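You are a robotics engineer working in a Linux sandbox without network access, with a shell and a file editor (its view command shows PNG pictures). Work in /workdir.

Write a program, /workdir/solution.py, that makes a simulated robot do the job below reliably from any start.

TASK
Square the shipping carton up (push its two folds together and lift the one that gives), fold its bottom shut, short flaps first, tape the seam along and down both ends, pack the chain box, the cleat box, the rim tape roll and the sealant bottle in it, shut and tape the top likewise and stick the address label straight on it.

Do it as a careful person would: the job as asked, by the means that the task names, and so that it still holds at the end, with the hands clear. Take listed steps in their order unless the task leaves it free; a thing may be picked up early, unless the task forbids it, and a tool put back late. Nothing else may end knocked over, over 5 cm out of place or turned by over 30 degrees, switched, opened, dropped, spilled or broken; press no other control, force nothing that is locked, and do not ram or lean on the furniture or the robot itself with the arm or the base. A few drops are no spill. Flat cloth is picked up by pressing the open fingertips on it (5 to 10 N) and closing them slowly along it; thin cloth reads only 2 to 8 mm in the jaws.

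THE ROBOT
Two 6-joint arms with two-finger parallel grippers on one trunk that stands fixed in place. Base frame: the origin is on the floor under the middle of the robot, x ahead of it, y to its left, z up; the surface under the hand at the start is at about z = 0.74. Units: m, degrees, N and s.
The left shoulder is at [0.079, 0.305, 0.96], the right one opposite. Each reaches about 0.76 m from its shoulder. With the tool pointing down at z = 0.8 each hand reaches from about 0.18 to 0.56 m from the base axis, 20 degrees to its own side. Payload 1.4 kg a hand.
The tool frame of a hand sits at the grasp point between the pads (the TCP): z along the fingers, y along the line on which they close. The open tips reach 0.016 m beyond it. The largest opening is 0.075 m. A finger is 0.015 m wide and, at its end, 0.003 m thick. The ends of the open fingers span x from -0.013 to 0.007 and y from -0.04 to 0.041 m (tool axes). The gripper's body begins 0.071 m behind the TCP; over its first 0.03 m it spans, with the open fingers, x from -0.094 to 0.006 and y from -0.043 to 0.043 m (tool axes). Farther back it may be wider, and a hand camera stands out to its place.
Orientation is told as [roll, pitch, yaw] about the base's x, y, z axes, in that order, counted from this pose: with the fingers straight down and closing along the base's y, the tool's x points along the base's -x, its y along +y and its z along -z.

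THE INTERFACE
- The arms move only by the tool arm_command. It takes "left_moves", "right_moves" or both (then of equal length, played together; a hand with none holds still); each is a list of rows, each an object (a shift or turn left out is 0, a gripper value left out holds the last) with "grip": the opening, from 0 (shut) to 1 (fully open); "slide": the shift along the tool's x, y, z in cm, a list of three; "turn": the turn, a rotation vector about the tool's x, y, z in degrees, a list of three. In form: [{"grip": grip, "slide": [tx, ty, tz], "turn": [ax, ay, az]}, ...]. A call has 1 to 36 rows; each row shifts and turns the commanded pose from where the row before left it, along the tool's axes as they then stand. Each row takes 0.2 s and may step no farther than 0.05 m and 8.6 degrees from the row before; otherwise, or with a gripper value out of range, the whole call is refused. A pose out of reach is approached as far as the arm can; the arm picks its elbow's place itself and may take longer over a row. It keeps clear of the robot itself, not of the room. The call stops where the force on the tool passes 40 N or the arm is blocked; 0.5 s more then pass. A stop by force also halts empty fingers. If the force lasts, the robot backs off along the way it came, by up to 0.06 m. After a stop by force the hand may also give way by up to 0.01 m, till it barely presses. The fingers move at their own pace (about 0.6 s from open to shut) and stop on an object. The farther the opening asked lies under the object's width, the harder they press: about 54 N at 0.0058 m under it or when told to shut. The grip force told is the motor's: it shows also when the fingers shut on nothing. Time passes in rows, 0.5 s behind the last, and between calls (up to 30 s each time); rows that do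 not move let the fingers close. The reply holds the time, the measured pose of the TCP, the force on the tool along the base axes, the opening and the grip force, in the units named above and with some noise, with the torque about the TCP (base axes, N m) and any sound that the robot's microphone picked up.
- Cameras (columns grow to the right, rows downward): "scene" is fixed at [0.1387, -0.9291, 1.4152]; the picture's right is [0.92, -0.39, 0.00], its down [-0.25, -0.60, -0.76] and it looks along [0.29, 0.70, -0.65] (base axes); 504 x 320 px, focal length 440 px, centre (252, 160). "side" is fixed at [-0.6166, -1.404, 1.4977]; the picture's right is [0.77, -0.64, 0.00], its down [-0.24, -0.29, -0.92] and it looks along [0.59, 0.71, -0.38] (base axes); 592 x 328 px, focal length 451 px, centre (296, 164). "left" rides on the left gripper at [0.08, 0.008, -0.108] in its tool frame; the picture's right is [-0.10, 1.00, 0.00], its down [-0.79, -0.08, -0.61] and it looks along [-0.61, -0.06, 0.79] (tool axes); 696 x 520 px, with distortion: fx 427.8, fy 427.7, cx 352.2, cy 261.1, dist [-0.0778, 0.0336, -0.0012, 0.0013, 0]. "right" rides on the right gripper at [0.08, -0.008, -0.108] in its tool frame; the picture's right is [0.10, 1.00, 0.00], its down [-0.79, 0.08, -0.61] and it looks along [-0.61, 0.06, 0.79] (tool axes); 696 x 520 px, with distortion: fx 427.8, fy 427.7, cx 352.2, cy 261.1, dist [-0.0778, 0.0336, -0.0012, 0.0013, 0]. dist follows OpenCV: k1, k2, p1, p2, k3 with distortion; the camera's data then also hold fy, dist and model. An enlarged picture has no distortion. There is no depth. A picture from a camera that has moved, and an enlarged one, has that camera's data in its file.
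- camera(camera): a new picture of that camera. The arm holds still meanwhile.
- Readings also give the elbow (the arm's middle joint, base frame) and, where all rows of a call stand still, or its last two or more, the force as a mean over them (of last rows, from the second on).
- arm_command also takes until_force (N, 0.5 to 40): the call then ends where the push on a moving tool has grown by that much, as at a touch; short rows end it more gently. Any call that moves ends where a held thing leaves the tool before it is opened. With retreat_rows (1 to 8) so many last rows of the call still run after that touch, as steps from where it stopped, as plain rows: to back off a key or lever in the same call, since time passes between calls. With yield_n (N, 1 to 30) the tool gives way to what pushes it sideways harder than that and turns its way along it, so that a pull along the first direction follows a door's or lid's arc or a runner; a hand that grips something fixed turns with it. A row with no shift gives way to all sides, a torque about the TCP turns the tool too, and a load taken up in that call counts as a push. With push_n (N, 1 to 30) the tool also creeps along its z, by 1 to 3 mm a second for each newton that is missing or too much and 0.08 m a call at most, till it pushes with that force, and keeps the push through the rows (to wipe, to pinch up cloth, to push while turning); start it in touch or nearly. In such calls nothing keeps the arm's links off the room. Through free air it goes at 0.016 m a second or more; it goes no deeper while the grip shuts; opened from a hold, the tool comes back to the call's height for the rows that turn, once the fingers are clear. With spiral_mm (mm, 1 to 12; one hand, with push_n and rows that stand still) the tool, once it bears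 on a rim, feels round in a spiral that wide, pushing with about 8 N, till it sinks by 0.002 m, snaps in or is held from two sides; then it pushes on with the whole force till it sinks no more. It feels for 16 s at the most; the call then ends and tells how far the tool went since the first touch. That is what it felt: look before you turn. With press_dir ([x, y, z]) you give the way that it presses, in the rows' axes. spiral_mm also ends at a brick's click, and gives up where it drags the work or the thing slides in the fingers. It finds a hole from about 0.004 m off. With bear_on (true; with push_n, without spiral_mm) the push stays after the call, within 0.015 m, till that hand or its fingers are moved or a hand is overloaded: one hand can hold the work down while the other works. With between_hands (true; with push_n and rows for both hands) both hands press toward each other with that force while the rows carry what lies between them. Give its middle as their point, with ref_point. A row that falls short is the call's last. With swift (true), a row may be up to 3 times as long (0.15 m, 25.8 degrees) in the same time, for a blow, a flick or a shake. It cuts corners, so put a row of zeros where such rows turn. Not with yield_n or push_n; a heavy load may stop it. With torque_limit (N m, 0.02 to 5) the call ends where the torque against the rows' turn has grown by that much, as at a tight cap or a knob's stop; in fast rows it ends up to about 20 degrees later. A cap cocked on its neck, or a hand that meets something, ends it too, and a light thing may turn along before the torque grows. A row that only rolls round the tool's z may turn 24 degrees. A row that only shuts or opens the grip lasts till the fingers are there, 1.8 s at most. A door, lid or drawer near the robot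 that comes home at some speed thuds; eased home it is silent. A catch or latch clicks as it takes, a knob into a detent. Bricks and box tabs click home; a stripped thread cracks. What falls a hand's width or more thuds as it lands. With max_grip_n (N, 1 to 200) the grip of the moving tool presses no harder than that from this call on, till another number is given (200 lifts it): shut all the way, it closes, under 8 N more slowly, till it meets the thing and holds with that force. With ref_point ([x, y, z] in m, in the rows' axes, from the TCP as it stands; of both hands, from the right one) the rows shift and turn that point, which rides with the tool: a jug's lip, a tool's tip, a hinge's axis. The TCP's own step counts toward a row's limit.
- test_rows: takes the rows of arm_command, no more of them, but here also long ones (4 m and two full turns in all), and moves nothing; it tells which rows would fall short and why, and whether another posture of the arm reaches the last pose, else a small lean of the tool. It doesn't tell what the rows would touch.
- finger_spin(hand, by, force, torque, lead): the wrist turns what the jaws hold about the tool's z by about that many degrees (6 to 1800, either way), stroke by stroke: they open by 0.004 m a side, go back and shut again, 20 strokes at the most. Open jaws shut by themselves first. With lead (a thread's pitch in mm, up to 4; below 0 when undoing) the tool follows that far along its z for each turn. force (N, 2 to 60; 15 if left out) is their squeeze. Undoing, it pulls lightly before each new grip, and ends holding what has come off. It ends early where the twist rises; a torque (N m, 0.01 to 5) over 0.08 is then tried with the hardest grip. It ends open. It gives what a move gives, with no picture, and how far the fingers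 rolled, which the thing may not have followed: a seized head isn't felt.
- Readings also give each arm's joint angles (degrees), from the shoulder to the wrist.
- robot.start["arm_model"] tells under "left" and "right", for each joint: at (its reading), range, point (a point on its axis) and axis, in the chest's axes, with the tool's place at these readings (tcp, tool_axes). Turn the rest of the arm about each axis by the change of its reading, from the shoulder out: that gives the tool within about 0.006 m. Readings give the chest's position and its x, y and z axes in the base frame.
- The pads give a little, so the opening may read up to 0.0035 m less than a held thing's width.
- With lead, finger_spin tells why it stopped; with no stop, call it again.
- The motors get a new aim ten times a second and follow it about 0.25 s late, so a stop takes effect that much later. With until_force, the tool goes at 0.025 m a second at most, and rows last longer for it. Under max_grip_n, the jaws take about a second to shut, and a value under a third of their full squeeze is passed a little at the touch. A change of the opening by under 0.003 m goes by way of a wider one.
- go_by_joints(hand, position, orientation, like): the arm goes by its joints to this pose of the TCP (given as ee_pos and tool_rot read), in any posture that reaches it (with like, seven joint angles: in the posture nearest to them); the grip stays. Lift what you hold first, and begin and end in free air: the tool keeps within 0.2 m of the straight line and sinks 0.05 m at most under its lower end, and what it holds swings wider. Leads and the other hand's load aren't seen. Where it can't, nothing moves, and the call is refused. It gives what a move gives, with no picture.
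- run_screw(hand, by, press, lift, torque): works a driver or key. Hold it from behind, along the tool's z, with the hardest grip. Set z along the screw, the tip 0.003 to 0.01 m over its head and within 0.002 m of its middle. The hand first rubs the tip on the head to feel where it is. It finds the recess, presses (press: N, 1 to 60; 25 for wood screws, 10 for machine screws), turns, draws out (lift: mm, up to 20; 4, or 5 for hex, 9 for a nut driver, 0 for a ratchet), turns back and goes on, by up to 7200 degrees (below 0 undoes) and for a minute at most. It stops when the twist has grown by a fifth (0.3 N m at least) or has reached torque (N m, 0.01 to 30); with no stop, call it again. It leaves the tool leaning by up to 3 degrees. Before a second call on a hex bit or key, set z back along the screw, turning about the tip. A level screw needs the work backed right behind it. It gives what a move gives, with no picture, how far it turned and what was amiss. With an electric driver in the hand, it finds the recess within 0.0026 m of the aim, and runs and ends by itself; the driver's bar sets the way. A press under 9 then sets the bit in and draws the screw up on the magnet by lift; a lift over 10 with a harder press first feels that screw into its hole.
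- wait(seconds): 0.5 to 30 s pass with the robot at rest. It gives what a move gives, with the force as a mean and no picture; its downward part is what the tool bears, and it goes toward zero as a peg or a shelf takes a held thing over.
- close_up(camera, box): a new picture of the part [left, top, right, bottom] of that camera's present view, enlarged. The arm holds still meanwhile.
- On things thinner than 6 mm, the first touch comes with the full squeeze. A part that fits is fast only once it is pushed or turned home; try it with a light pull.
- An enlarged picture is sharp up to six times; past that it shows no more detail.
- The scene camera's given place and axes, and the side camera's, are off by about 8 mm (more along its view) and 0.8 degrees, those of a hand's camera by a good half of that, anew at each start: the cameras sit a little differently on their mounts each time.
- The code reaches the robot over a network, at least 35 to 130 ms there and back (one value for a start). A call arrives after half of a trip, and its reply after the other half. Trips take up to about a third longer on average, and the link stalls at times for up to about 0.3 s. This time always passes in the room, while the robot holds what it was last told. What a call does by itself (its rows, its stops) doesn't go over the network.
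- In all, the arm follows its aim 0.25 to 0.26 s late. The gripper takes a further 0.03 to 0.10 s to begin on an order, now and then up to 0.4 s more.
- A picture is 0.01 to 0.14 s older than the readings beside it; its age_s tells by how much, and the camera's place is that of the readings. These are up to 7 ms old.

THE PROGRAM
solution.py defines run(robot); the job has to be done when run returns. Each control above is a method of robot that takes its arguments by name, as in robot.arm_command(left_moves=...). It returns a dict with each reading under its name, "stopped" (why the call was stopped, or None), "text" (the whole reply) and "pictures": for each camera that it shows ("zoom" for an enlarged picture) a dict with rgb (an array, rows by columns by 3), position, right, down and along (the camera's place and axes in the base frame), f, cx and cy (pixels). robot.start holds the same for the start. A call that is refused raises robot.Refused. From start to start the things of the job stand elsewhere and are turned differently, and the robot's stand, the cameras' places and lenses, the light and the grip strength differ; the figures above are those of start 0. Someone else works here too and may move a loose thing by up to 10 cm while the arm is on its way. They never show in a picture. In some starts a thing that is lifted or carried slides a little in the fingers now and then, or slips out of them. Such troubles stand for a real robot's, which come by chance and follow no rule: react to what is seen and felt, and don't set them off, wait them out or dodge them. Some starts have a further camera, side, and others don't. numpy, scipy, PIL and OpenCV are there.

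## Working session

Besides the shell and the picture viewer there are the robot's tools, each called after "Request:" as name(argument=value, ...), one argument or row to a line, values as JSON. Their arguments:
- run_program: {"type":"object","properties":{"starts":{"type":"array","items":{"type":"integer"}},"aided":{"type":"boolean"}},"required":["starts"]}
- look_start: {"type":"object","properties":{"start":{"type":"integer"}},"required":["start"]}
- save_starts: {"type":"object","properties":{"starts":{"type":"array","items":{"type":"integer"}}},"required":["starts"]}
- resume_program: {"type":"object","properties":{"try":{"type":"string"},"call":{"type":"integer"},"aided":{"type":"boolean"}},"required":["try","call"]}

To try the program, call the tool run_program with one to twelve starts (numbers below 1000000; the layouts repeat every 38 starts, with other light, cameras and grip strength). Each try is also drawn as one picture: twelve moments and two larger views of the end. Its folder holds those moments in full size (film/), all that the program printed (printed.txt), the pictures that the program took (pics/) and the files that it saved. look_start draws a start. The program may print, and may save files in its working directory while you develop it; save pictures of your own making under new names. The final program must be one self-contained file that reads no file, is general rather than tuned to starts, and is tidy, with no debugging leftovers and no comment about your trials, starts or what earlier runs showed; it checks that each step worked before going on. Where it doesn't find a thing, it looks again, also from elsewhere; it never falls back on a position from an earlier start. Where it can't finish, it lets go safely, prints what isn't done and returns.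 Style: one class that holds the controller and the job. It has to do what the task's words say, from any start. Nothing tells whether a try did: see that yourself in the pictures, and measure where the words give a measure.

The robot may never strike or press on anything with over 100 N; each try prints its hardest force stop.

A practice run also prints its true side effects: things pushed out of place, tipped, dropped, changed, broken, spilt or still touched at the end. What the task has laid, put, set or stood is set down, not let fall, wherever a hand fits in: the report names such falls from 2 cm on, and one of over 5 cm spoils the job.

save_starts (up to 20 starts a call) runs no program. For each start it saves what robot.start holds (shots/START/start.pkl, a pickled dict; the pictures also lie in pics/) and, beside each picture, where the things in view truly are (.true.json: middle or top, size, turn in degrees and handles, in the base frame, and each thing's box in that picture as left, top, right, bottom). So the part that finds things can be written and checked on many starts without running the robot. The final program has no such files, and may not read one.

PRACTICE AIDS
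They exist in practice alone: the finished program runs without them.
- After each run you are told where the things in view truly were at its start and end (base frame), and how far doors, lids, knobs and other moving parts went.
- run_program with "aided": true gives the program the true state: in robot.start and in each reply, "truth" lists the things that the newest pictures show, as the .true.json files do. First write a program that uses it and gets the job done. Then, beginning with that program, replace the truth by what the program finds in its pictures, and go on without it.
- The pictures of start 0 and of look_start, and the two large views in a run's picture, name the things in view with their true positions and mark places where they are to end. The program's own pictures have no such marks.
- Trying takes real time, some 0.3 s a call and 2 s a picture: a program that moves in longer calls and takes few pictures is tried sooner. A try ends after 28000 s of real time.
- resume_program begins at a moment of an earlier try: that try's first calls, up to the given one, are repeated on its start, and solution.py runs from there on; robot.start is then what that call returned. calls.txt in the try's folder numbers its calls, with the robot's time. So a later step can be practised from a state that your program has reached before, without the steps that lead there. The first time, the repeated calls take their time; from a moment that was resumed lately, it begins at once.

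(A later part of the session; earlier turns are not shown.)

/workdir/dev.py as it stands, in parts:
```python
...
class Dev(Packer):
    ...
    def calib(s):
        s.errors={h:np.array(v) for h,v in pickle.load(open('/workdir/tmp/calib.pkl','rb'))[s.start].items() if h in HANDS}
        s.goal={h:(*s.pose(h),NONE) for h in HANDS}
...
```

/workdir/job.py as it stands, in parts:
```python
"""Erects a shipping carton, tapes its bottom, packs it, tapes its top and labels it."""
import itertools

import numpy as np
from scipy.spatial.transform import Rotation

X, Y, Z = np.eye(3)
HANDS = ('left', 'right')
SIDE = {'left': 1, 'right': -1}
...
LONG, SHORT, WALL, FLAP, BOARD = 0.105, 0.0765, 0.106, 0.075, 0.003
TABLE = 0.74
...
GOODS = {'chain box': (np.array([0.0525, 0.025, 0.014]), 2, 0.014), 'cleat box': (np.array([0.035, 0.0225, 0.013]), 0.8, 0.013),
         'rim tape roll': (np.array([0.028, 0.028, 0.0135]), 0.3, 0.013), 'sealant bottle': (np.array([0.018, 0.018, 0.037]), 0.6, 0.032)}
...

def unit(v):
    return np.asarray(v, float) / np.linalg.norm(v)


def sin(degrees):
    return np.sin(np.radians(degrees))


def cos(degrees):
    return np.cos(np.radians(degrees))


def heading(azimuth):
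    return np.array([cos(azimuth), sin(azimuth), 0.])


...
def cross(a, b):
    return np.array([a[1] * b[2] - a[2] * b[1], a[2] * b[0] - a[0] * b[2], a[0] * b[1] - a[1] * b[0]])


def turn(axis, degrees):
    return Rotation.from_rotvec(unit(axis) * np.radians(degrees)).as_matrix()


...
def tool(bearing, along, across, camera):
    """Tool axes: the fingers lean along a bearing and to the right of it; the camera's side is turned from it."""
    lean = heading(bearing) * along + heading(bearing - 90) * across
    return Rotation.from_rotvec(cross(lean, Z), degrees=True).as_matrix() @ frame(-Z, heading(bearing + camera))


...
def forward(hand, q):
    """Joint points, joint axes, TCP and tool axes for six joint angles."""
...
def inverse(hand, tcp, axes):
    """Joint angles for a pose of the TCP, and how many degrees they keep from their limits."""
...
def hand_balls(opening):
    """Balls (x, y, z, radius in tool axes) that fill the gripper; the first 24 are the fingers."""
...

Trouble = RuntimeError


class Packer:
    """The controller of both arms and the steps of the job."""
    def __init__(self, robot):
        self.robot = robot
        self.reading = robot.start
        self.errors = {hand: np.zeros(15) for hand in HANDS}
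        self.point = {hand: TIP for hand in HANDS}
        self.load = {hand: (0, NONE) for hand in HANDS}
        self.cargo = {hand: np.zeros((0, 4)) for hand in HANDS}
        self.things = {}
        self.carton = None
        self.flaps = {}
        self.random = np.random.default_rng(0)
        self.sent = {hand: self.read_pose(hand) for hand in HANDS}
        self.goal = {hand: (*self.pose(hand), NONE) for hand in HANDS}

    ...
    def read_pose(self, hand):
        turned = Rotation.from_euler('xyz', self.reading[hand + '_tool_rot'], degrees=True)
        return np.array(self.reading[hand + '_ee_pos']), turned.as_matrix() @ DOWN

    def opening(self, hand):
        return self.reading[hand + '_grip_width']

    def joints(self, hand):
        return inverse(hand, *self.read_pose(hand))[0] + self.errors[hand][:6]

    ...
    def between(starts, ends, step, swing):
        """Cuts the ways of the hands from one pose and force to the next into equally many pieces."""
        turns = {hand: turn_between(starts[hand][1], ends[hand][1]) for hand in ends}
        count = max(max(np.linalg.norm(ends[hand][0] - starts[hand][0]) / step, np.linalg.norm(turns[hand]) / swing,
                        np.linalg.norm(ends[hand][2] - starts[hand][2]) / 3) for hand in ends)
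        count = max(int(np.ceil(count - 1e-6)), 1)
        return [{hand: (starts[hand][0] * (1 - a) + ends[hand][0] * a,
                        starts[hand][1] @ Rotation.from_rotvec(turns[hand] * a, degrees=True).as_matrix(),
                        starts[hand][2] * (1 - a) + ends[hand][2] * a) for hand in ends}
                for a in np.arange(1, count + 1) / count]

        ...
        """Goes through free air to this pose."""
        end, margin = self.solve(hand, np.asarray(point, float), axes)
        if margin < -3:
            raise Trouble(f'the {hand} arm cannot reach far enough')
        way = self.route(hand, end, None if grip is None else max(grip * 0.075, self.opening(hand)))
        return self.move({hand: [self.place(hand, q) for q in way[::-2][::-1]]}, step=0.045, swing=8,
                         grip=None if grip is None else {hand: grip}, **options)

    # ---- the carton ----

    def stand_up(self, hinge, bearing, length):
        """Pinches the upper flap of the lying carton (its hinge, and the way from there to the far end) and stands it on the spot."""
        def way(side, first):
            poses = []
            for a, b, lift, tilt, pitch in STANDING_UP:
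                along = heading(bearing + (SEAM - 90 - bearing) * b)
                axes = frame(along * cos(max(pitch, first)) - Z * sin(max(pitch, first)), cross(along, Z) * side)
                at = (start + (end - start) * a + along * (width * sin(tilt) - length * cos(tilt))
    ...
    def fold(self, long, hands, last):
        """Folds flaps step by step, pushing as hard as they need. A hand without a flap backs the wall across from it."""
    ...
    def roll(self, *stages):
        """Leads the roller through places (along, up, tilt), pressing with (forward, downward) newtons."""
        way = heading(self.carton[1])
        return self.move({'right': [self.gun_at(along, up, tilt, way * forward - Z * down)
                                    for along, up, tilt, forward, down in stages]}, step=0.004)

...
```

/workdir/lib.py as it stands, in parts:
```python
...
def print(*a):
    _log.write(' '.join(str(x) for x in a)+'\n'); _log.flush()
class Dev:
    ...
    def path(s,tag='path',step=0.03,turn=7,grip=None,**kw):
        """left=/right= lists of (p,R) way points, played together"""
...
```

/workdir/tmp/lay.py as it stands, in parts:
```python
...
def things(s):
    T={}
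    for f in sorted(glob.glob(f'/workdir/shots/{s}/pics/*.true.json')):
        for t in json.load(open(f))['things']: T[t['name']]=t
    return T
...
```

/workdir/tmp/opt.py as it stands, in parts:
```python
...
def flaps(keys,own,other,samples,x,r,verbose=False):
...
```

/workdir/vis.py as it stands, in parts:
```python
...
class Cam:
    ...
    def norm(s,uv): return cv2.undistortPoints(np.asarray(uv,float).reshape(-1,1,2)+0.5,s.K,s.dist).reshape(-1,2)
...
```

View /workdir/tmp/m.png

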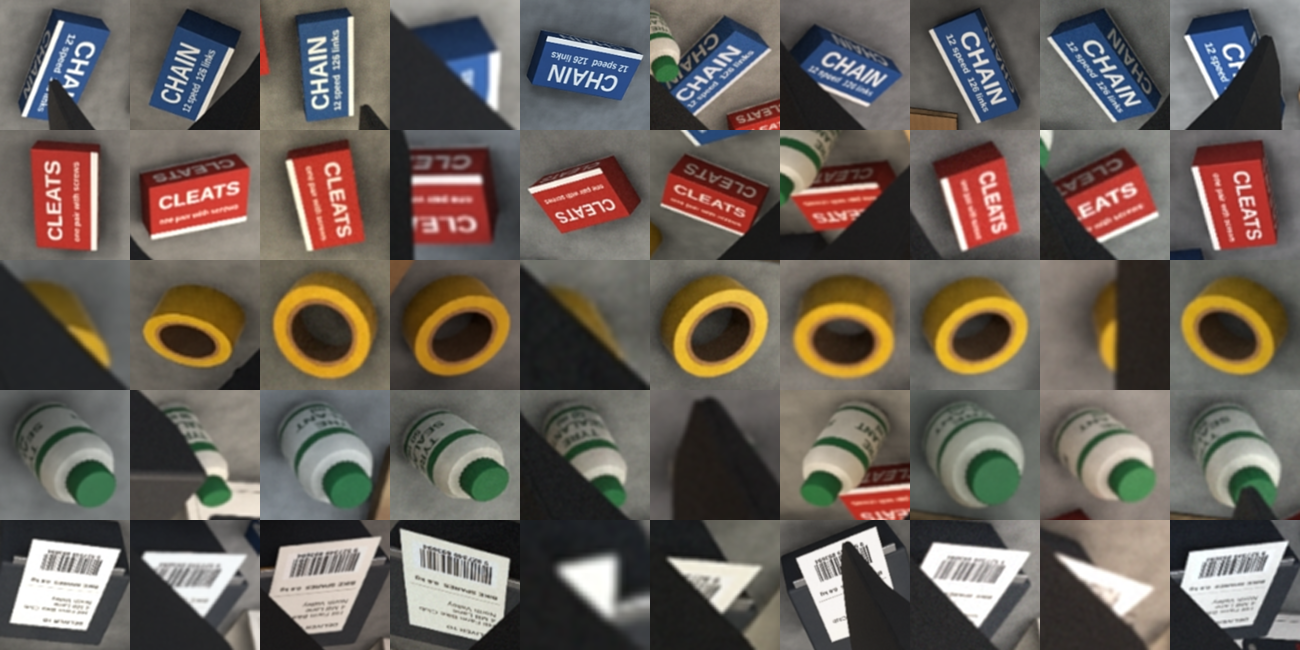

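```bash
cd /workdir; python3 - <<'E'
import sys; sys.path.insert(0,'tmp')
from lay import things
T=things(37)
for s in (10,23,26): 
    for k,t in things(s).items():
        if k not in T and 'shipping' in k: print('other',s,k,t)
for k,t in T.items():
    if 'shipping' in k or 'pin' in k or 'wedge' in k: print(k[9:],{a:b for a,b in t.items() if a in('centre','size','foot_top_z','hinge','axis','yaw','tilt','handles')})
import pickle
with open('runs/061_start37/rec.pkl','rb') as f:
    while True:
        try: r=pickle.load(f)
        except EOFError: break
for k in ('carton leaflet','brake leaflet','red tape gun','label feeder','pad board'): print(r['truth'].get(k))
print(r['errors'])
E
python3 -c "
import json; print(json.load(open('/workdir/runs/061_start37/pics/468_zoom.json')))"
```

```text
carton {'centre': [0.515, -0.165, 0.742], 'size': [0.21, 0.106, 0.004], 'yaw': -90.0, 'tilt': 0, 'foot_top_z': [0.74, 0.743]}
carton inside {'size': [0.198, 0.138], 'yaw': -90.0}
carton front bottom flap {'centre': [0.424, -0.165, 0.742], 'handles': [[0.394, -0.131, 0.742]], 'axis': [0.0, 1.0, 0.0]}
carton left bottom flap {'centre': [0.428, -0.135, 0.748], 'handles': [[0.398, -0.159, 0.749]], 'axis': [0.0, -1.0, 0.03]}
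carton back bottom flap {'centre': [0.424, -0.315, 0.751], 'handles': [[0.394, -0.349, 0.751]], 'axis': [0.0, -1.0, 0.0]}
carton right bottom flap {'centre': [0.428, -0.345, 0.744], 'handles': [[0.398, -0.321, 0.744]], 'axis': [0.0, 1.0, -0.03]}
carton left wall {'centre': [0.515, -0.135, 0.748], 'axis': [-1.0, 0.0, 0.0]}
carton back wall {'centre': [0.515, -0.315, 0.751], 'axis': [-1.0, 0.0, 0.0]}
carton right wall {'centre': [0.515, -0.345, 0.744], 'axis': [-1.0, 0.0, 0.0]}
 {'centre': [0.465, 0.348, 0.766], 'size': [0.008, 0.008, 0.05], 'yaw': 14.0, 'tilt': 90, 'foot_top_z': [0.762, 0.77]}
carton left top flap {'centre': [0.602, -0.135, 0.748], 'handles': [[0.632, -0.135, 0.748]], 'axis': [0.0, 1.0, -0.03]}
{'name': 'carton leaflet', 'centre': [0.779, -0.24, 0.873], 'size': [0.42, 0.193, 0.265], 'yaw': -90.0, 'tilt': 0, 'foot_top_z': [0.74, 1.005]}
{'name': 'brake leaflet', 'centre': [0.779, 0.48, 0.873], 'size': [0.42, 0.193, 0.265], 'yaw': -90.0, 'tilt': 0, 'foot_top_z': [0.74, 1.005]}
{'name': 'red tape gun', 'centre': [0.507, -0.559, 0.769], 'size': [0.307, 0.125, 0.058], 'yaw': 25.0, 'tilt': 0, 'foot_top_z': [0.74, 0.798], 'handles': [[0.43, -0.614, 0.769]]}
{'name': 'label feeder', 'centre': [0.616, 0.11, 0.777], 'size': [0.12, 0.118, 0.075], 'yaw': -90.0, 'tilt': 0, 'foot_top_z': [0.74, 0.815]}
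{'name': 'pad board', 'centre': [0.5, 0.615, 0.752], 'size': [0.11, 0.08, 0.024], 'yaw': -90.0, 'tilt': 0, 'foot_top_z': [0.74, 0.764]}
{'left': array([ 0.2173,  0.3892, -0.4291,  3.2094,  1.4434, -4.3824,  1.3554,  3.0008,  9.4355, -0.0136, -0.0858,  0.2359, 11.9554, -2.6398, -4.2656]), 'right': array([ 0.3431,  0.5324, -0.1471,  2.3937,  1.3284, -0.1363, -2.908 , -3.6447, -2.1872,  0.027 ,  0.2343,  0.2949, 11.9804,  1.263 ,  0.1434])}
{'position': [0.2723, -0.6926, 1.5182], 'right': [0.9295, -0.3689, 0.0], 'down': [-0.2894, -0.7292, -0.6201], 'along': [0.2287, 0.5763, -0.7845], 'f': 1496.5, 'cx': 381.4, 'cy': 156.6, 'age_s': 0.053}
```

```bash
cd /workdir; cp job.py tmp/job_v1.py; python3 - <<'E'
s=open('job.py').read()
s=s.replace("""import itertools

import numpy as np
""","""import itertools
from types import SimpleNamespace

import cv2
import numpy as np
from scipy.ndimage import gaussian_filter1d
""")
s=s.replace("""

def unit(v):""","""
# Colours: hue angle and its leeway, and half of the usual strength, in the plane of log(red / green) and log(blue / green).
COLOURS = {'brown': (-55, 20, 0.26), 'yellow': (-79, 12, 0.7), 'red': (-3, 25, 0.55), 'blue': (140, 28, 0.4), 'green': (-150, 30, 0.35)}
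# How far a camera's model may be off: joints (degrees), mount (mm and degrees) and the arm's base (mm).
ARM_DOUBT = np.array([0.4, 0.6, 0.5, 2.5, 1.5, 3, 3, 3, 3, 0.3, 0.3, 0.3, 6, 6, 6])
FIXED_DOUBT = np.array([0, 0, 0, 0, 0, 0, 10, 10, 10, 0.7, 0.7, 0.7, 0, 0, 0])


def unit(v):""",1)
s=s.replace('''def turn(axis, degrees):
    return Rotation.from_rotvec(unit(axis) * np.radians(degrees)).as_matrix()
''','''def spin(vector):
    """Rotation matrix for a rotation vector in degrees."""
    return cv2.Rodrigues(np.radians(np.asarray(vector, float)))[0]


def turn(axis, degrees):
    return spin(unit(axis) * degrees)
''')
s=s.replace("Rotation.from_rotvec(cross(lean, Z), degrees=True).as_matrix()","spin(cross(lean, Z))")
s=s.replace("Rotation.from_rotvec(turns[hand] * a, degrees=True).as_matrix()","spin(turns[hand] * a)")
s=s.replace('''Trouble = RuntimeError
''','''def block(x, y, z):
    return np.array(list(itertools.product(x, y, z)), float)


def drum(radius, z, x=0., y=0.):
    return np.array([[x + radius * cos(a), y + radius * sin(a), end] for end in z for a in range(0, 360, 20)])


def flat_shape():
    """The flat carton from the middle of its lower long wall; x runs to the right fold."""
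    layers = (((-0.105, 0.105), 0.128, 0), ((0.105, 0.255), 0.124, 0.0035), ((-0.105, 0.045), 0.124, 0.0045), ((0.045, 0.255), 0.128, 0.0095))
    return [part for (a, b), tip, z in layers
            for part in (block((a, b), (-0.053, 0.053), (z, z + BOARD)), block((a + BOARD, b - BOARD), (-tip, tip), (z, z + BOARD)))], []


def carton_shape(foot, skew, sway, *angles):
    """The open carton on flaps of length foot, x along the seam; angles of the left and right short and long flaps."""
    ends, sides = X * LONG, (Y * cos(skew) + X * sin(skew)) * SHORT
    corners = np.array([ends * a * (1 + BOARD / 2 / LONG) + sides * b * (1 + BOARD / 2 / SHORT) for a in (1, -1) for b in (1, -1)])
    top = Y * sway + Z * (foot + WALL + 0.001)
    parts = [np.vstack([corners, corners + Y * sway + Z * foot, corners + top])]
    for angle, out, edge, low in zip(angles, (ends, -ends, -sides, sides), (sides, sides, ends, ends), (0.004, 0.004, 0, 0)):
        along, normal = Z * cos(angle) - unit(out) * sin(angle), unit(out) * cos(angle) + Z * sin(angle)
        parts.append(top - Z * low + out + block((-1, 1), (0, FLAP), (-BOARD / 2, BOARD / 2)) @ np.array([edge - unit(edge) * BOARD, along, normal]))
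    return parts, []


def bottle_shape():
    return ([drum(0.0105, (0.023, 0.037)), drum(0.018, (0.005, 0.011)), drum(0.018, (-0.031, -0.026))],
            [drum(0.018, (-0.037, -0.031)), drum(0.018, (-0.026, 0.005)), np.vstack([drum(0.018, (0.011, 0.015)), drum(0.011, [0.023])])])


# What can be found in pictures: its colour, and a function that gives its convex parts of that colour and its other parts.
SHAPES = {
    'flat carton': ('brown', flat_shape), 'carton': ('brown', carton_shape), 'sealant bottle': ('green', bottle_shape),
    'chain box': ('blue', lambda: ([block(*np.outer(GOODS['chain box'][0], (-1, 1)))], [])),
    'cleat box': ('red', lambda: ([block(*np.outer(GOODS['cleat box'][0], (-1, 1)))], [])),
    'rim tape roll': ('yellow', lambda: ([drum(0.028, (-0.0135, 0.0135))], [])),
    'tape gun': ('red', lambda: ([block((-0.1535, -0.026), (-0.028, -0.006), (-0.018, 0.018)), drum(0.034, (0.024, 0.026), 0.036, 0.009)],
                                 [drum(0.055, (-0.025, 0.024), 0.036, 0.009)])),
    'address label': ('white', lambda: ([block((-0.038, 0.038), (-0.057, 0.057), [0])], [block((-0.06, 0.06), (-0.034, 0.084), (-0.075, 0))]))}


def axes_of(pose):
    """A pose is x, y, z, yaw, pitch and roll, and then whatever else the thing's shape depends on."""
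    return spin(Z * pose[3]) @ spin(Y * pose[4]) @ spin(X * pose[5])


def solids(name, pose):
    """The corners of a thing's parts in the base frame, and for each part its range of them and whether it has the thing's colour."""
    painted, plain = SHAPES[name][1](*pose[6:])
    ends = np.cumsum([0, *map(len, painted + plain)])
    return pose[:3] + np.vstack(painted + plain) @ axes_of(pose).T, [(a, b, i < len(painted)) for i, (a, b) in enumerate(zip(ends, ends[1:]))]


def pixels(view, place, points):
    """Where points show in a view whose camera has this place and these axes."""
    seen = (points - place[0]) @ place[1]
    x, y = np.moveaxis(seen[..., :2] / np.maximum(seen[..., 2:], 0.01), -1, 0)
    k1, k2, p1, p2 = view.distortion
    r = np.minimum(x * x + y * y, 2)
    gain = 1 + k1 * r + k2 * r * r
    return np.stack([x * gain + 2 * p1 * x * y + p2 * (r + 2 * np.minimum(x * x, 2)),
                     y * gain + 2 * p2 * x * y + p1 * (r + 2 * np.minimum(y * y, 2))], -1) * view.focal + view.centre


def sample(image, spots):
    """The image at these places (rows of them); nothing outside it."""
    return cv2.remap(image, spots.astype(np.float32), None, cv2.INTER_LINEAR)


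def paint(image, spots, value):
    cv2.fillConvexPoly(image, cv2.convexHull(np.clip(spots * 16, -1e6, 1e6).round().astype(np.int32)), value, shift=4)


def render(size, spots, corners, parts, eye):
    """A picture with 2 where a thing shows its colour, 1 where it shows its other parts and 0 elsewhere."""
    image = np.zeros(size, np.uint8)
    for a, b, painted in sorted(parts, key=lambda part: -np.linalg.norm(corners[part[0]:part[1]].mean(0) - eye)):
        paint(image, spots[a:b], 1 + painted)
    return image


def colour_map(view, colour):
    """From 0 to 1, how much each pixel has this colour."""
    if colour == 'white':
        return np.clip(0.5 + np.log(view.rgb.mean(2, dtype=np.float32) / view.brightness + 0.01), 0, 1)
    hue, leeway, half = COLOURS[colour]
    red, blue = view.tint.astype(np.float32)
    along, aside = red * float(cos(hue)) + blue * float(sin(hue)), blue * float(cos(hue)) - red * float(sin(hue))
    return np.clip(along / (2 * half), 0, 1) * np.clip(3 - 2.5 * np.abs(aside) / (np.abs(along) * float(np.radians(leeway)) + 0.03), 0, 1)


Trouble = RuntimeError
''')
s=s.replace("self.errors = {hand: np.zeros(15) for hand in HANDS}","self.errors = {camera: np.zeros(15) for camera in robot.start['pictures']}")
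s=s.replace('''    # ---- the carton ----
''','''    # ---- seeing ----

    def camera_place(self, view, errors=None):
        errors = self.errors[view.camera] if errors is None else errors
        if view.camera not in HANDS:
            return view.position + errors[6:9] / 1000, spin(errors[9:12]) @ view.axes
        _, _, tcp, axes = forward(view.camera, view.joints + errors[:6])
        return tcp + errors[12:] / 1000 + axes @ (view.position + errors[6:9] / 1000), axes @ spin(errors[9:12]) @ view.axes

    def view_of(self, camera, picture):
        """A picture made ready for measuring: its lens, its place, what the robot hides in it and its colours."""
        view = SimpleNamespace(
            camera=camera, rgb=picture['rgb'], position=np.array(picture['position']), joints=None,
            axes=Rotation.from_matrix(np.column_stack([picture[k] for k in ('right', 'down', 'along')])).as_matrix(),
            focal=np.array([picture['f'], picture.get('fy', picture['f'])]), centre=np.array([picture['cx'], picture['cy']]) - 0.5,
            distortion=picture.get('dist', [0] * 4)[:4], free=np.full(picture['rgb'].shape[:2], 255, np.uint8))
        if camera in HANDS:
            tcp, axes = self.read_pose(camera)
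            view.joints, view.position, view.axes = inverse(camera, tcp, axes)[0], (view.position - tcp) @ axes, axes.T @ view.axes
        place = self.camera_place(view)
        for hand in HANDS:
            q = self.joints(hand)
            balls, points = self.balls(hand, q, hand_balls(self.opening(hand))), forward(hand, q)[0]
            groups = np.split(balls, [12, 24, 36, 40, 45, 47]) + [np.c_[points[1:3], [0.05] * 2]]
            for group in groups[:3 if hand == camera else None]:
                group = group[(group[:, :3] - place[0]) @ place[1][:, 2] > 0.02]
                rim = np.array([place[1] @ heading(a) for a in range(0, 360, 45)])
                if len(group):
                    swell = group[:, 3, None, None] + (0.001 if hand == camera else 0.008)
                    paint(view.free, pixels(view, place, (group[:, None, :3] + swell * rim).reshape(-1, 3)), 0)
        logs = np.log(cv2.GaussianBlur(view.rgb.astype(np.float32), (0, 0), 0.7) + 5)
        tint = np.array([logs[..., 0] - logs[..., 1], logs[..., 2] - logs[..., 1]])
        grey = (np.hypot(*tint) < 0.27) & (view.free > 0) & (logs[..., 1] > 3.7) & (logs.max(2) < 5.5)
        view.tint = (tint - np.median(tint[:, grey], axis=1)[:, None, None] if grey.any() else tint).astype(np.float16)
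        spots = pixels(view, place, block(np.arange(0.32, 0.58, 0.005), np.arange(-0.6, 0.5, 0.005), [TABLE]))[None]
        table = sample(view.rgb, spots)[sample(grey.astype(np.uint8), spots) > 0]
        view.brightness = float(np.median(table if len(table) > 50 else view.rgb))
        return view

    def search(self, name, guess, views, reach, turns):
        """The pose near a guess, shifted within reach and turned, at which the thing's colours match the views best."""
        corners = solids(name, guess)[0]
        size = np.linalg.norm(corners - guess[:3], axis=1).max()
        cell = max(size / 25, 0.003)
        height, half = (corners[:, 2].max() * 2 + corners[:, 2].min()) / 3, int((size * 1.5 + 0.02) / cell)
        steps = np.arange(-half - int(reach / cell), half + int(reach / cell) + 1) * cell
        plane = block(guess[0] + steps, guess[1] + steps, [height]).reshape(len(steps), -1, 3)
        scores = np.zeros((len(turns), len(steps) - 2 * half, len(steps) - 2 * half))
        for view in views:
            place = self.camera_place(view)
            spots = pixels(view, place, plane)
            seen = (sample(colour_map(view, SHAPES[name][0]), spots) - 0.3) * (sample(view.free, spots) > 200)
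            for score, by in zip(scores, turns):
                corners, parts = solids(name, np.r_[guess[:3], guess[3] + by, guess[4:]])
                rays = corners - place[0]
                shadow = place[0] + rays * (height - place[0][2]) / np.minimum(rays[:, 2:], -0.02)
                image = render((2 * half + 1,) * 2, (shadow - guess[:3])[:, 1::-1] / cell + half, corners, parts, place[0])
                inside = (image == 2).astype(np.float32)
                around = np.maximum(cv2.dilate(inside, np.ones((7, 7))), image == 1) - inside
                weights = inside / max(inside.sum(), 1) - 0.6 * around / max(around.sum(), 1)
                score += cv2.matchTemplate(seen.astype(np.float32), weights.astype(np.float32), cv2.TM_CCORR)
        k, i, j = np.unravel_index(scores.argmax(), scores.shape)
        return np.r_[guess[0] + steps[i + half], guess[1] + steps[j + half], guess[2], guess[3] + turns[k], guess[4:]]

    def sight(self, name, pose, view, reach):
        """Finds the thing's outline in a view, within reach (metres) of where this pose would put it."""
        place = self.camera_place(view)
        corners, parts = solids(name, pose)
        spots = pixels(view, place, corners)
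        scale = view.focal[0] / np.linalg.norm(pose[:3] - place[0])
        image = render(view.free.shape, spots, corners, parts, place[0])
        pieces = [(0, 1, 0.5)]
        for a, b, _ in (part for part in parts if part[2]):
            hull = a + cv2.convexHull(spots[a:b].astype(np.float32), returnPoints=False)[:, 0]
            for i, j in zip(hull, np.roll(hull, -1)):
                count = int(min(np.linalg.norm(spots[j] - spots[i]) / 7 + 0.7, 60))
                pieces += [(i, j, (k + 0.5) / count) for k in range(count)]
        first, second, share = (np.array(column) for column in zip(*pieces))
        mix = np.zeros((len(share), len(corners)))
        mix[range(len(share)), first], mix[range(len(share)), second] = 1 - share, share
        at, normals = pixels(view, place, mix @ corners), (spots[second] - spots[first]) @ [[0, -1], [1, 0]]
        normals /= np.linalg.norm(normals, axis=1, keepdims=True) + 1e-9
        span = max(reach * scale, 2.5)
        steps = np.arange(-int(2 * span) - 4, int(2 * span) + 5) / 2
        lines = at[:, None] + normals[:, None] * steps[:, None]
        shown = sample(image, at[:, None] + normals[:, None] * [[-1.5], [2]]) == 2
        free = sample(view.free, lines) > 250
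        visible = shown[:, 0] & ~shown[:, 1] & free[:, np.abs(steps) <= 3].all(1)
        slope = -gaussian_filter1d(sample(colour_map(view, SHAPES[name][0]), lines), 2, axis=1, order=1, mode='nearest')
        slope *= cv2.erode(free.astype(np.uint8), np.ones((1, 7))) * (np.abs(steps) <= span)
        best = np.clip((slope * np.exp(-0.5 * (steps / span) ** 2)).argmax(1), 2, len(steps) - 3)
        peak = np.take_along_axis(slope, best[:, None] + np.arange(-2, 3), 1).clip(1e-9) ** 2
        found = visible & (peak[:, 2] > 0.035 ** 2)
        at = at + normals * (steps[best] + peak @ np.arange(-2, 3) / peak.sum(1) / 2)[:, None]
        return SimpleNamespace(view=view, mix=mix[found], at=at[found], normals=normals[found], visible=visible.sum(),
                               noise=max(span / 5, 0.0008 * scale, 0.7))

    def adjust(self, name, pose, guess, doubt, sights, cameras=()):
        """Fits the pose, and the models of these cameras, to outlines; gives the pose, its uncertainty and the share that fits."""
        def misses(values):
            errors = {**self.errors, **dict(zip(cameras, values[len(pose):].reshape(-1, 15)))}
            corners = solids(name, values[:len(pose)])[0]
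            return np.concatenate([((pixels(s.view, self.camera_place(s.view, errors[s.view.camera]), s.mix @ corners) - s.at)
                                    * s.normals).sum(1) / s.noise for s in sights])

        values = np.concatenate([pose, *(self.errors[camera] for camera in cameras)])
        usual = np.r_[guess, np.zeros(15 * len(cameras))]
        spread = np.concatenate([doubt, *(ARM_DOUBT if camera in HANDS else FIXED_DOUBT for camera in cameras)])
        units = np.diag(spread)[spread > 0]
        for lenience in (30, 8, 3, 1.5) if cameras else (3, 1.5):
            miss = misses(values)
            slopes = np.array([misses(values + 0.001 * u) - miss for u in units]) / 0.001
            weights = 0.2 / (1 + (miss / lenience) ** 2) ** 2
            spreads = np.linalg.inv(slopes * weights @ slopes.T + np.eye(len(units)))
            values = values - spreads @ (slopes @ (weights * miss) + (values - usual)[spread > 0] / spread[spread > 0]) @ units
        self.errors.update(zip(cameras, values[len(pose):].reshape(-1, 15)))
        share = (np.abs(misses(values)) < 2).sum() / max(sum(s.visible for s in sights), 12)
        return values[:len(pose)], np.sqrt(np.diag(units.T @ spreads @ units))[:len(pose)], share

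    def refine(self, name, guess, doubt, views, reaches=(0.012, 0.006, 0.003)):
        pose = guess
        for reach in reaches:
            pose, unsure, share = self.adjust(name, pose, guess, doubt, [self.sight(name, pose, view, reach) for view in views])
        return pose, unsure, share

    def calibrate(self, pose, views):
        """Works out from views of the flat carton how the arms and cameras differ from what they tell."""
        name, doubt, sights = 'flat carton', np.array([0.05, 0.05, 0, 10, 0, 0]), []
        for view in views:
            own = self.search(name, pose, [view], 0.06, range(-10, 11, 2))
            own, _, share = self.refine(name, own, np.array([0.02, 0.02, 0.01, 3, 3, 3]), [view], (0.02, 0.012, 0.006, 0.003))
            if share > 0.5:
                sights.append(self.sight(name, own, view, 0.003))
        for _ in range(2):
            pose, _, share = self.adjust(name, pose, pose, doubt, sights, tuple(self.errors))
            sights = [self.sight(name, pose, view, 0.004) for view in views]
        return pose, share

    # ---- the carton ----
''',1)
open('job.py','w').write(s)
E
cat > off.py <<'E'
"""offline helpers"""
import sys,pickle,time,json,glob; sys.path.insert(0,'/workdir'); sys.path.insert(0,'/workdir/tmp')
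from job import *
from lay import things
np.set_printoptions(precision=4,suppress=True,linewidth=200)
def fake(start): return Packer(SimpleNamespace(start=start))
def draw(P,view,items,scale=1,cmap=None):
    im=view.rgb[...,::-1].copy() if cmap is None else np.dstack([(colour_map(view,cmap)*255).astype(np.uint8)]*3)
    for c in cv2.findContours(255-view.free,cv2.RETR_LIST,cv2.CHAIN_APPROX_NONE)[0]: cv2.polylines(im,[c],True,(255,255,0),1)
    for name,pose in items:
        pl=P.camera_place(view); cs,parts=solids(name,pose); r=render(view.free.shape,pixels(view,pl,cs),cs,parts,pl[0])
        for c in cv2.findContours((r==2).astype(np.uint8),cv2.RETR_LIST,cv2.CHAIN_APPROX_NONE)[0]: cv2.polylines(im,[c],True,(255,0,255),1)
        for p in P.sight(name,pose,view,.003).at: cv2.circle(im,tuple(np.round(p).astype(int)),1,(0,255,0),-1)
    return cv2.resize(im,None,fx=scale,fy=scale,interpolation=cv2.INTER_AREA)
def sheet(ims,cols,out='/workdir/tmp/m.png'):
    h=max(i.shape[0] for i in ims); w=max(i.shape[1] for i in ims); S=np.zeros((h*-(-len(ims)//cols),w*cols,3),np.uint8)
    for k,i in enumerate(ims): S[k//cols*h:k//cols*h+i.shape[0],k%cols*w:k%cols*w+i.shape[1]]=i
    cv2.imwrite(out,S)
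E
cat > tmp/t1.py <<'E'
from off import *
CAL=pickle.load(open('tmp/calib.pkl','rb'))
for st in (37,23,10):
    c,am,out=pickle.load(open(f'runs/011_start{st}/cal.pkl','rb')); S=pickle.load(open(f'shots/{st}/start.pkl','rb')); P=fake(S)
    fixed=[P.view_of(k,S['pictures'][k]) for k in S['pictures'] if k not in HANDS]
    V=[]
    for h,r,pic in out: P.reading=r; V.append(P.view_of(h,pic))
    true=np.r_[c['centre'][:2],TABLE,c['yaw'],0,0]; t=time.time()
    pose,share=P.calibrate(true,V+fixed); print(st,(pose-true)[[0,1,3]],share,time.time()-t)
    for k in P.errors: print(k,np.round(P.errors[k],1)); 
    for k in HANDS: print('old',np.round(CAL[st][k],1))
    if st==37: sheet([draw(P,v,[('flat carton',pose)],.65) for v in V[1:32:6]]+[draw(P,v,[('flat carton',pose)],.65,'brown') for v in V[1:14:6]],3)
    pickle.dump((P.errors,pose),open(f'tmp/full{st}.pkl','wb'))
E
PYTHONPATH=. python3 tmp/t1.py
```

```text
Traceback (most recent call last):
  File "/workdir/tmp/t1.py", line 1, in <module>
    from off import *
  File "/workdir/off.py", line 3, in <module>
    from job import *
  File "/workdir/job.py", line 5, in <module>
    import cv2
ModuleNotFoundError: No module named 'cv2'
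```

```bash
cd /workdir; echo $PYTHONPATH; cat > py <<'E'
#!/bin/bash
cd /workdir; OMP_NUM_THREADS=1 OPENBLAS_NUM_THREADS=1 PYTHONPATH=$PYTHONPATH:/workdir python3 "$@"
E
chmod +x py; ./py tmp/t1.py
```

```text
37 [-0.0131 -0.0027 -0.0871] 0.8156079854809437 4.688354015350342
scene [ 0.   0.   0.   0.   0.   0.  -0.4  0.  -4.4 -0.1  0.1  0.7  0.   0.   0. ]
right [ 0.1  0.3 -0.2  2.8  1.2 -0.3  2.7 -2.2  0.1 -0.1  0.2  0.  -0.9  0.2 -2.8]
left [ 0.4  0.8 -0.3  2.7  1.4 -4.1 -7.4 -0.9  6.2 -0.1 -0.2  0.1  1.1 -1.3 -1.1]
side [ 0.   0.   0.   0.   0.   0.  -0.2  3.2  2.1  0.   0.   0.4  0.   0.   0. ]
old [ 0.2  0.4 -0.4  3.2  1.4 -4.4  1.4  3.   9.4 -0.  -0.1  0.2 12.  -2.6 -4.3]
old [ 0.3  0.5 -0.1  2.4  1.3 -0.1 -2.9 -3.6 -2.2  0.   0.2  0.3 12.   1.3  0.1]
23 [-0.0036 -0.0059 -0.2865] 0.8133558431813919 5.769752502441406
scene [  0.    0.    0.    0.    0.    0.    7.    5.8 -11.9  -1.1   0.3   0.4   0.    0.    0. ]
right [-0.3  0.3  0.4  0.9 -0.5 -2.4 -1.9 -0.4 -1.9 -0.2 -0.4 -0.   3.5 -3.6  1.3]
left [ 0.1  0.9 -0.1 -1.6 -0.4  4.9  0.7 -2.3 -1.1  0.1 -0.3  0.  -5.6  2.2  1.8]
side [ 0.   0.   0.   0.   0.   0.  -1.4 -1.8  0.9  0.1  0.1 -0.4  0.   0.   0. ]
old [-0.   0.1  0.3 -1.5 -0.3  4.3 -1.7  0.5  1.3 -0.1  0.2 -0.1 -5.1  4.1  0.1]
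old [ 0.   0.5  0.2  0.6 -0.1 -2.3 -1.8  3.5  0.3 -0.3  0.4  0.2  4.   1.8  2. ]
10 [-0.0005 -0.0052 -0.4355] 0.8101929923177815 5.032331705093384
scene [ 0.   0.   0.   0.   0.   0.   7.1 -1.2 -4.7 -0.  -0.   0.3  0.   0.   0. ]
right [-0.4  0.7  0.  -0.2 -0.  -0.3 -6.2 -0.1 -5.2 -0.3 -0.5  0.  -1.5 -2.8  3.6]
left [-0.   0.6  0.5 -2.  -1.2  2.5 -0.4 -1.6  4.1 -0.5 -0.5  0.  -1.5  3.2  2.8]
side [ 0.   0.   0.   0.   0.   0.   1.1  0.3 -2.  -0.1  0.1  0.4  0.   0.   0. ]
old [-0.2  0.1  0.4 -1.6 -1.   2.2 -1.1 -1.8  4.1 -0.2  0.6  0.3 -3.7  4.1  0.3]
old [ 0.2  0.7 -0.6  0.3  0.3 -0.2 -1.5  6.  -0.4 -0.7  0.3  0.3 -1.  -0.2  1.9]
```

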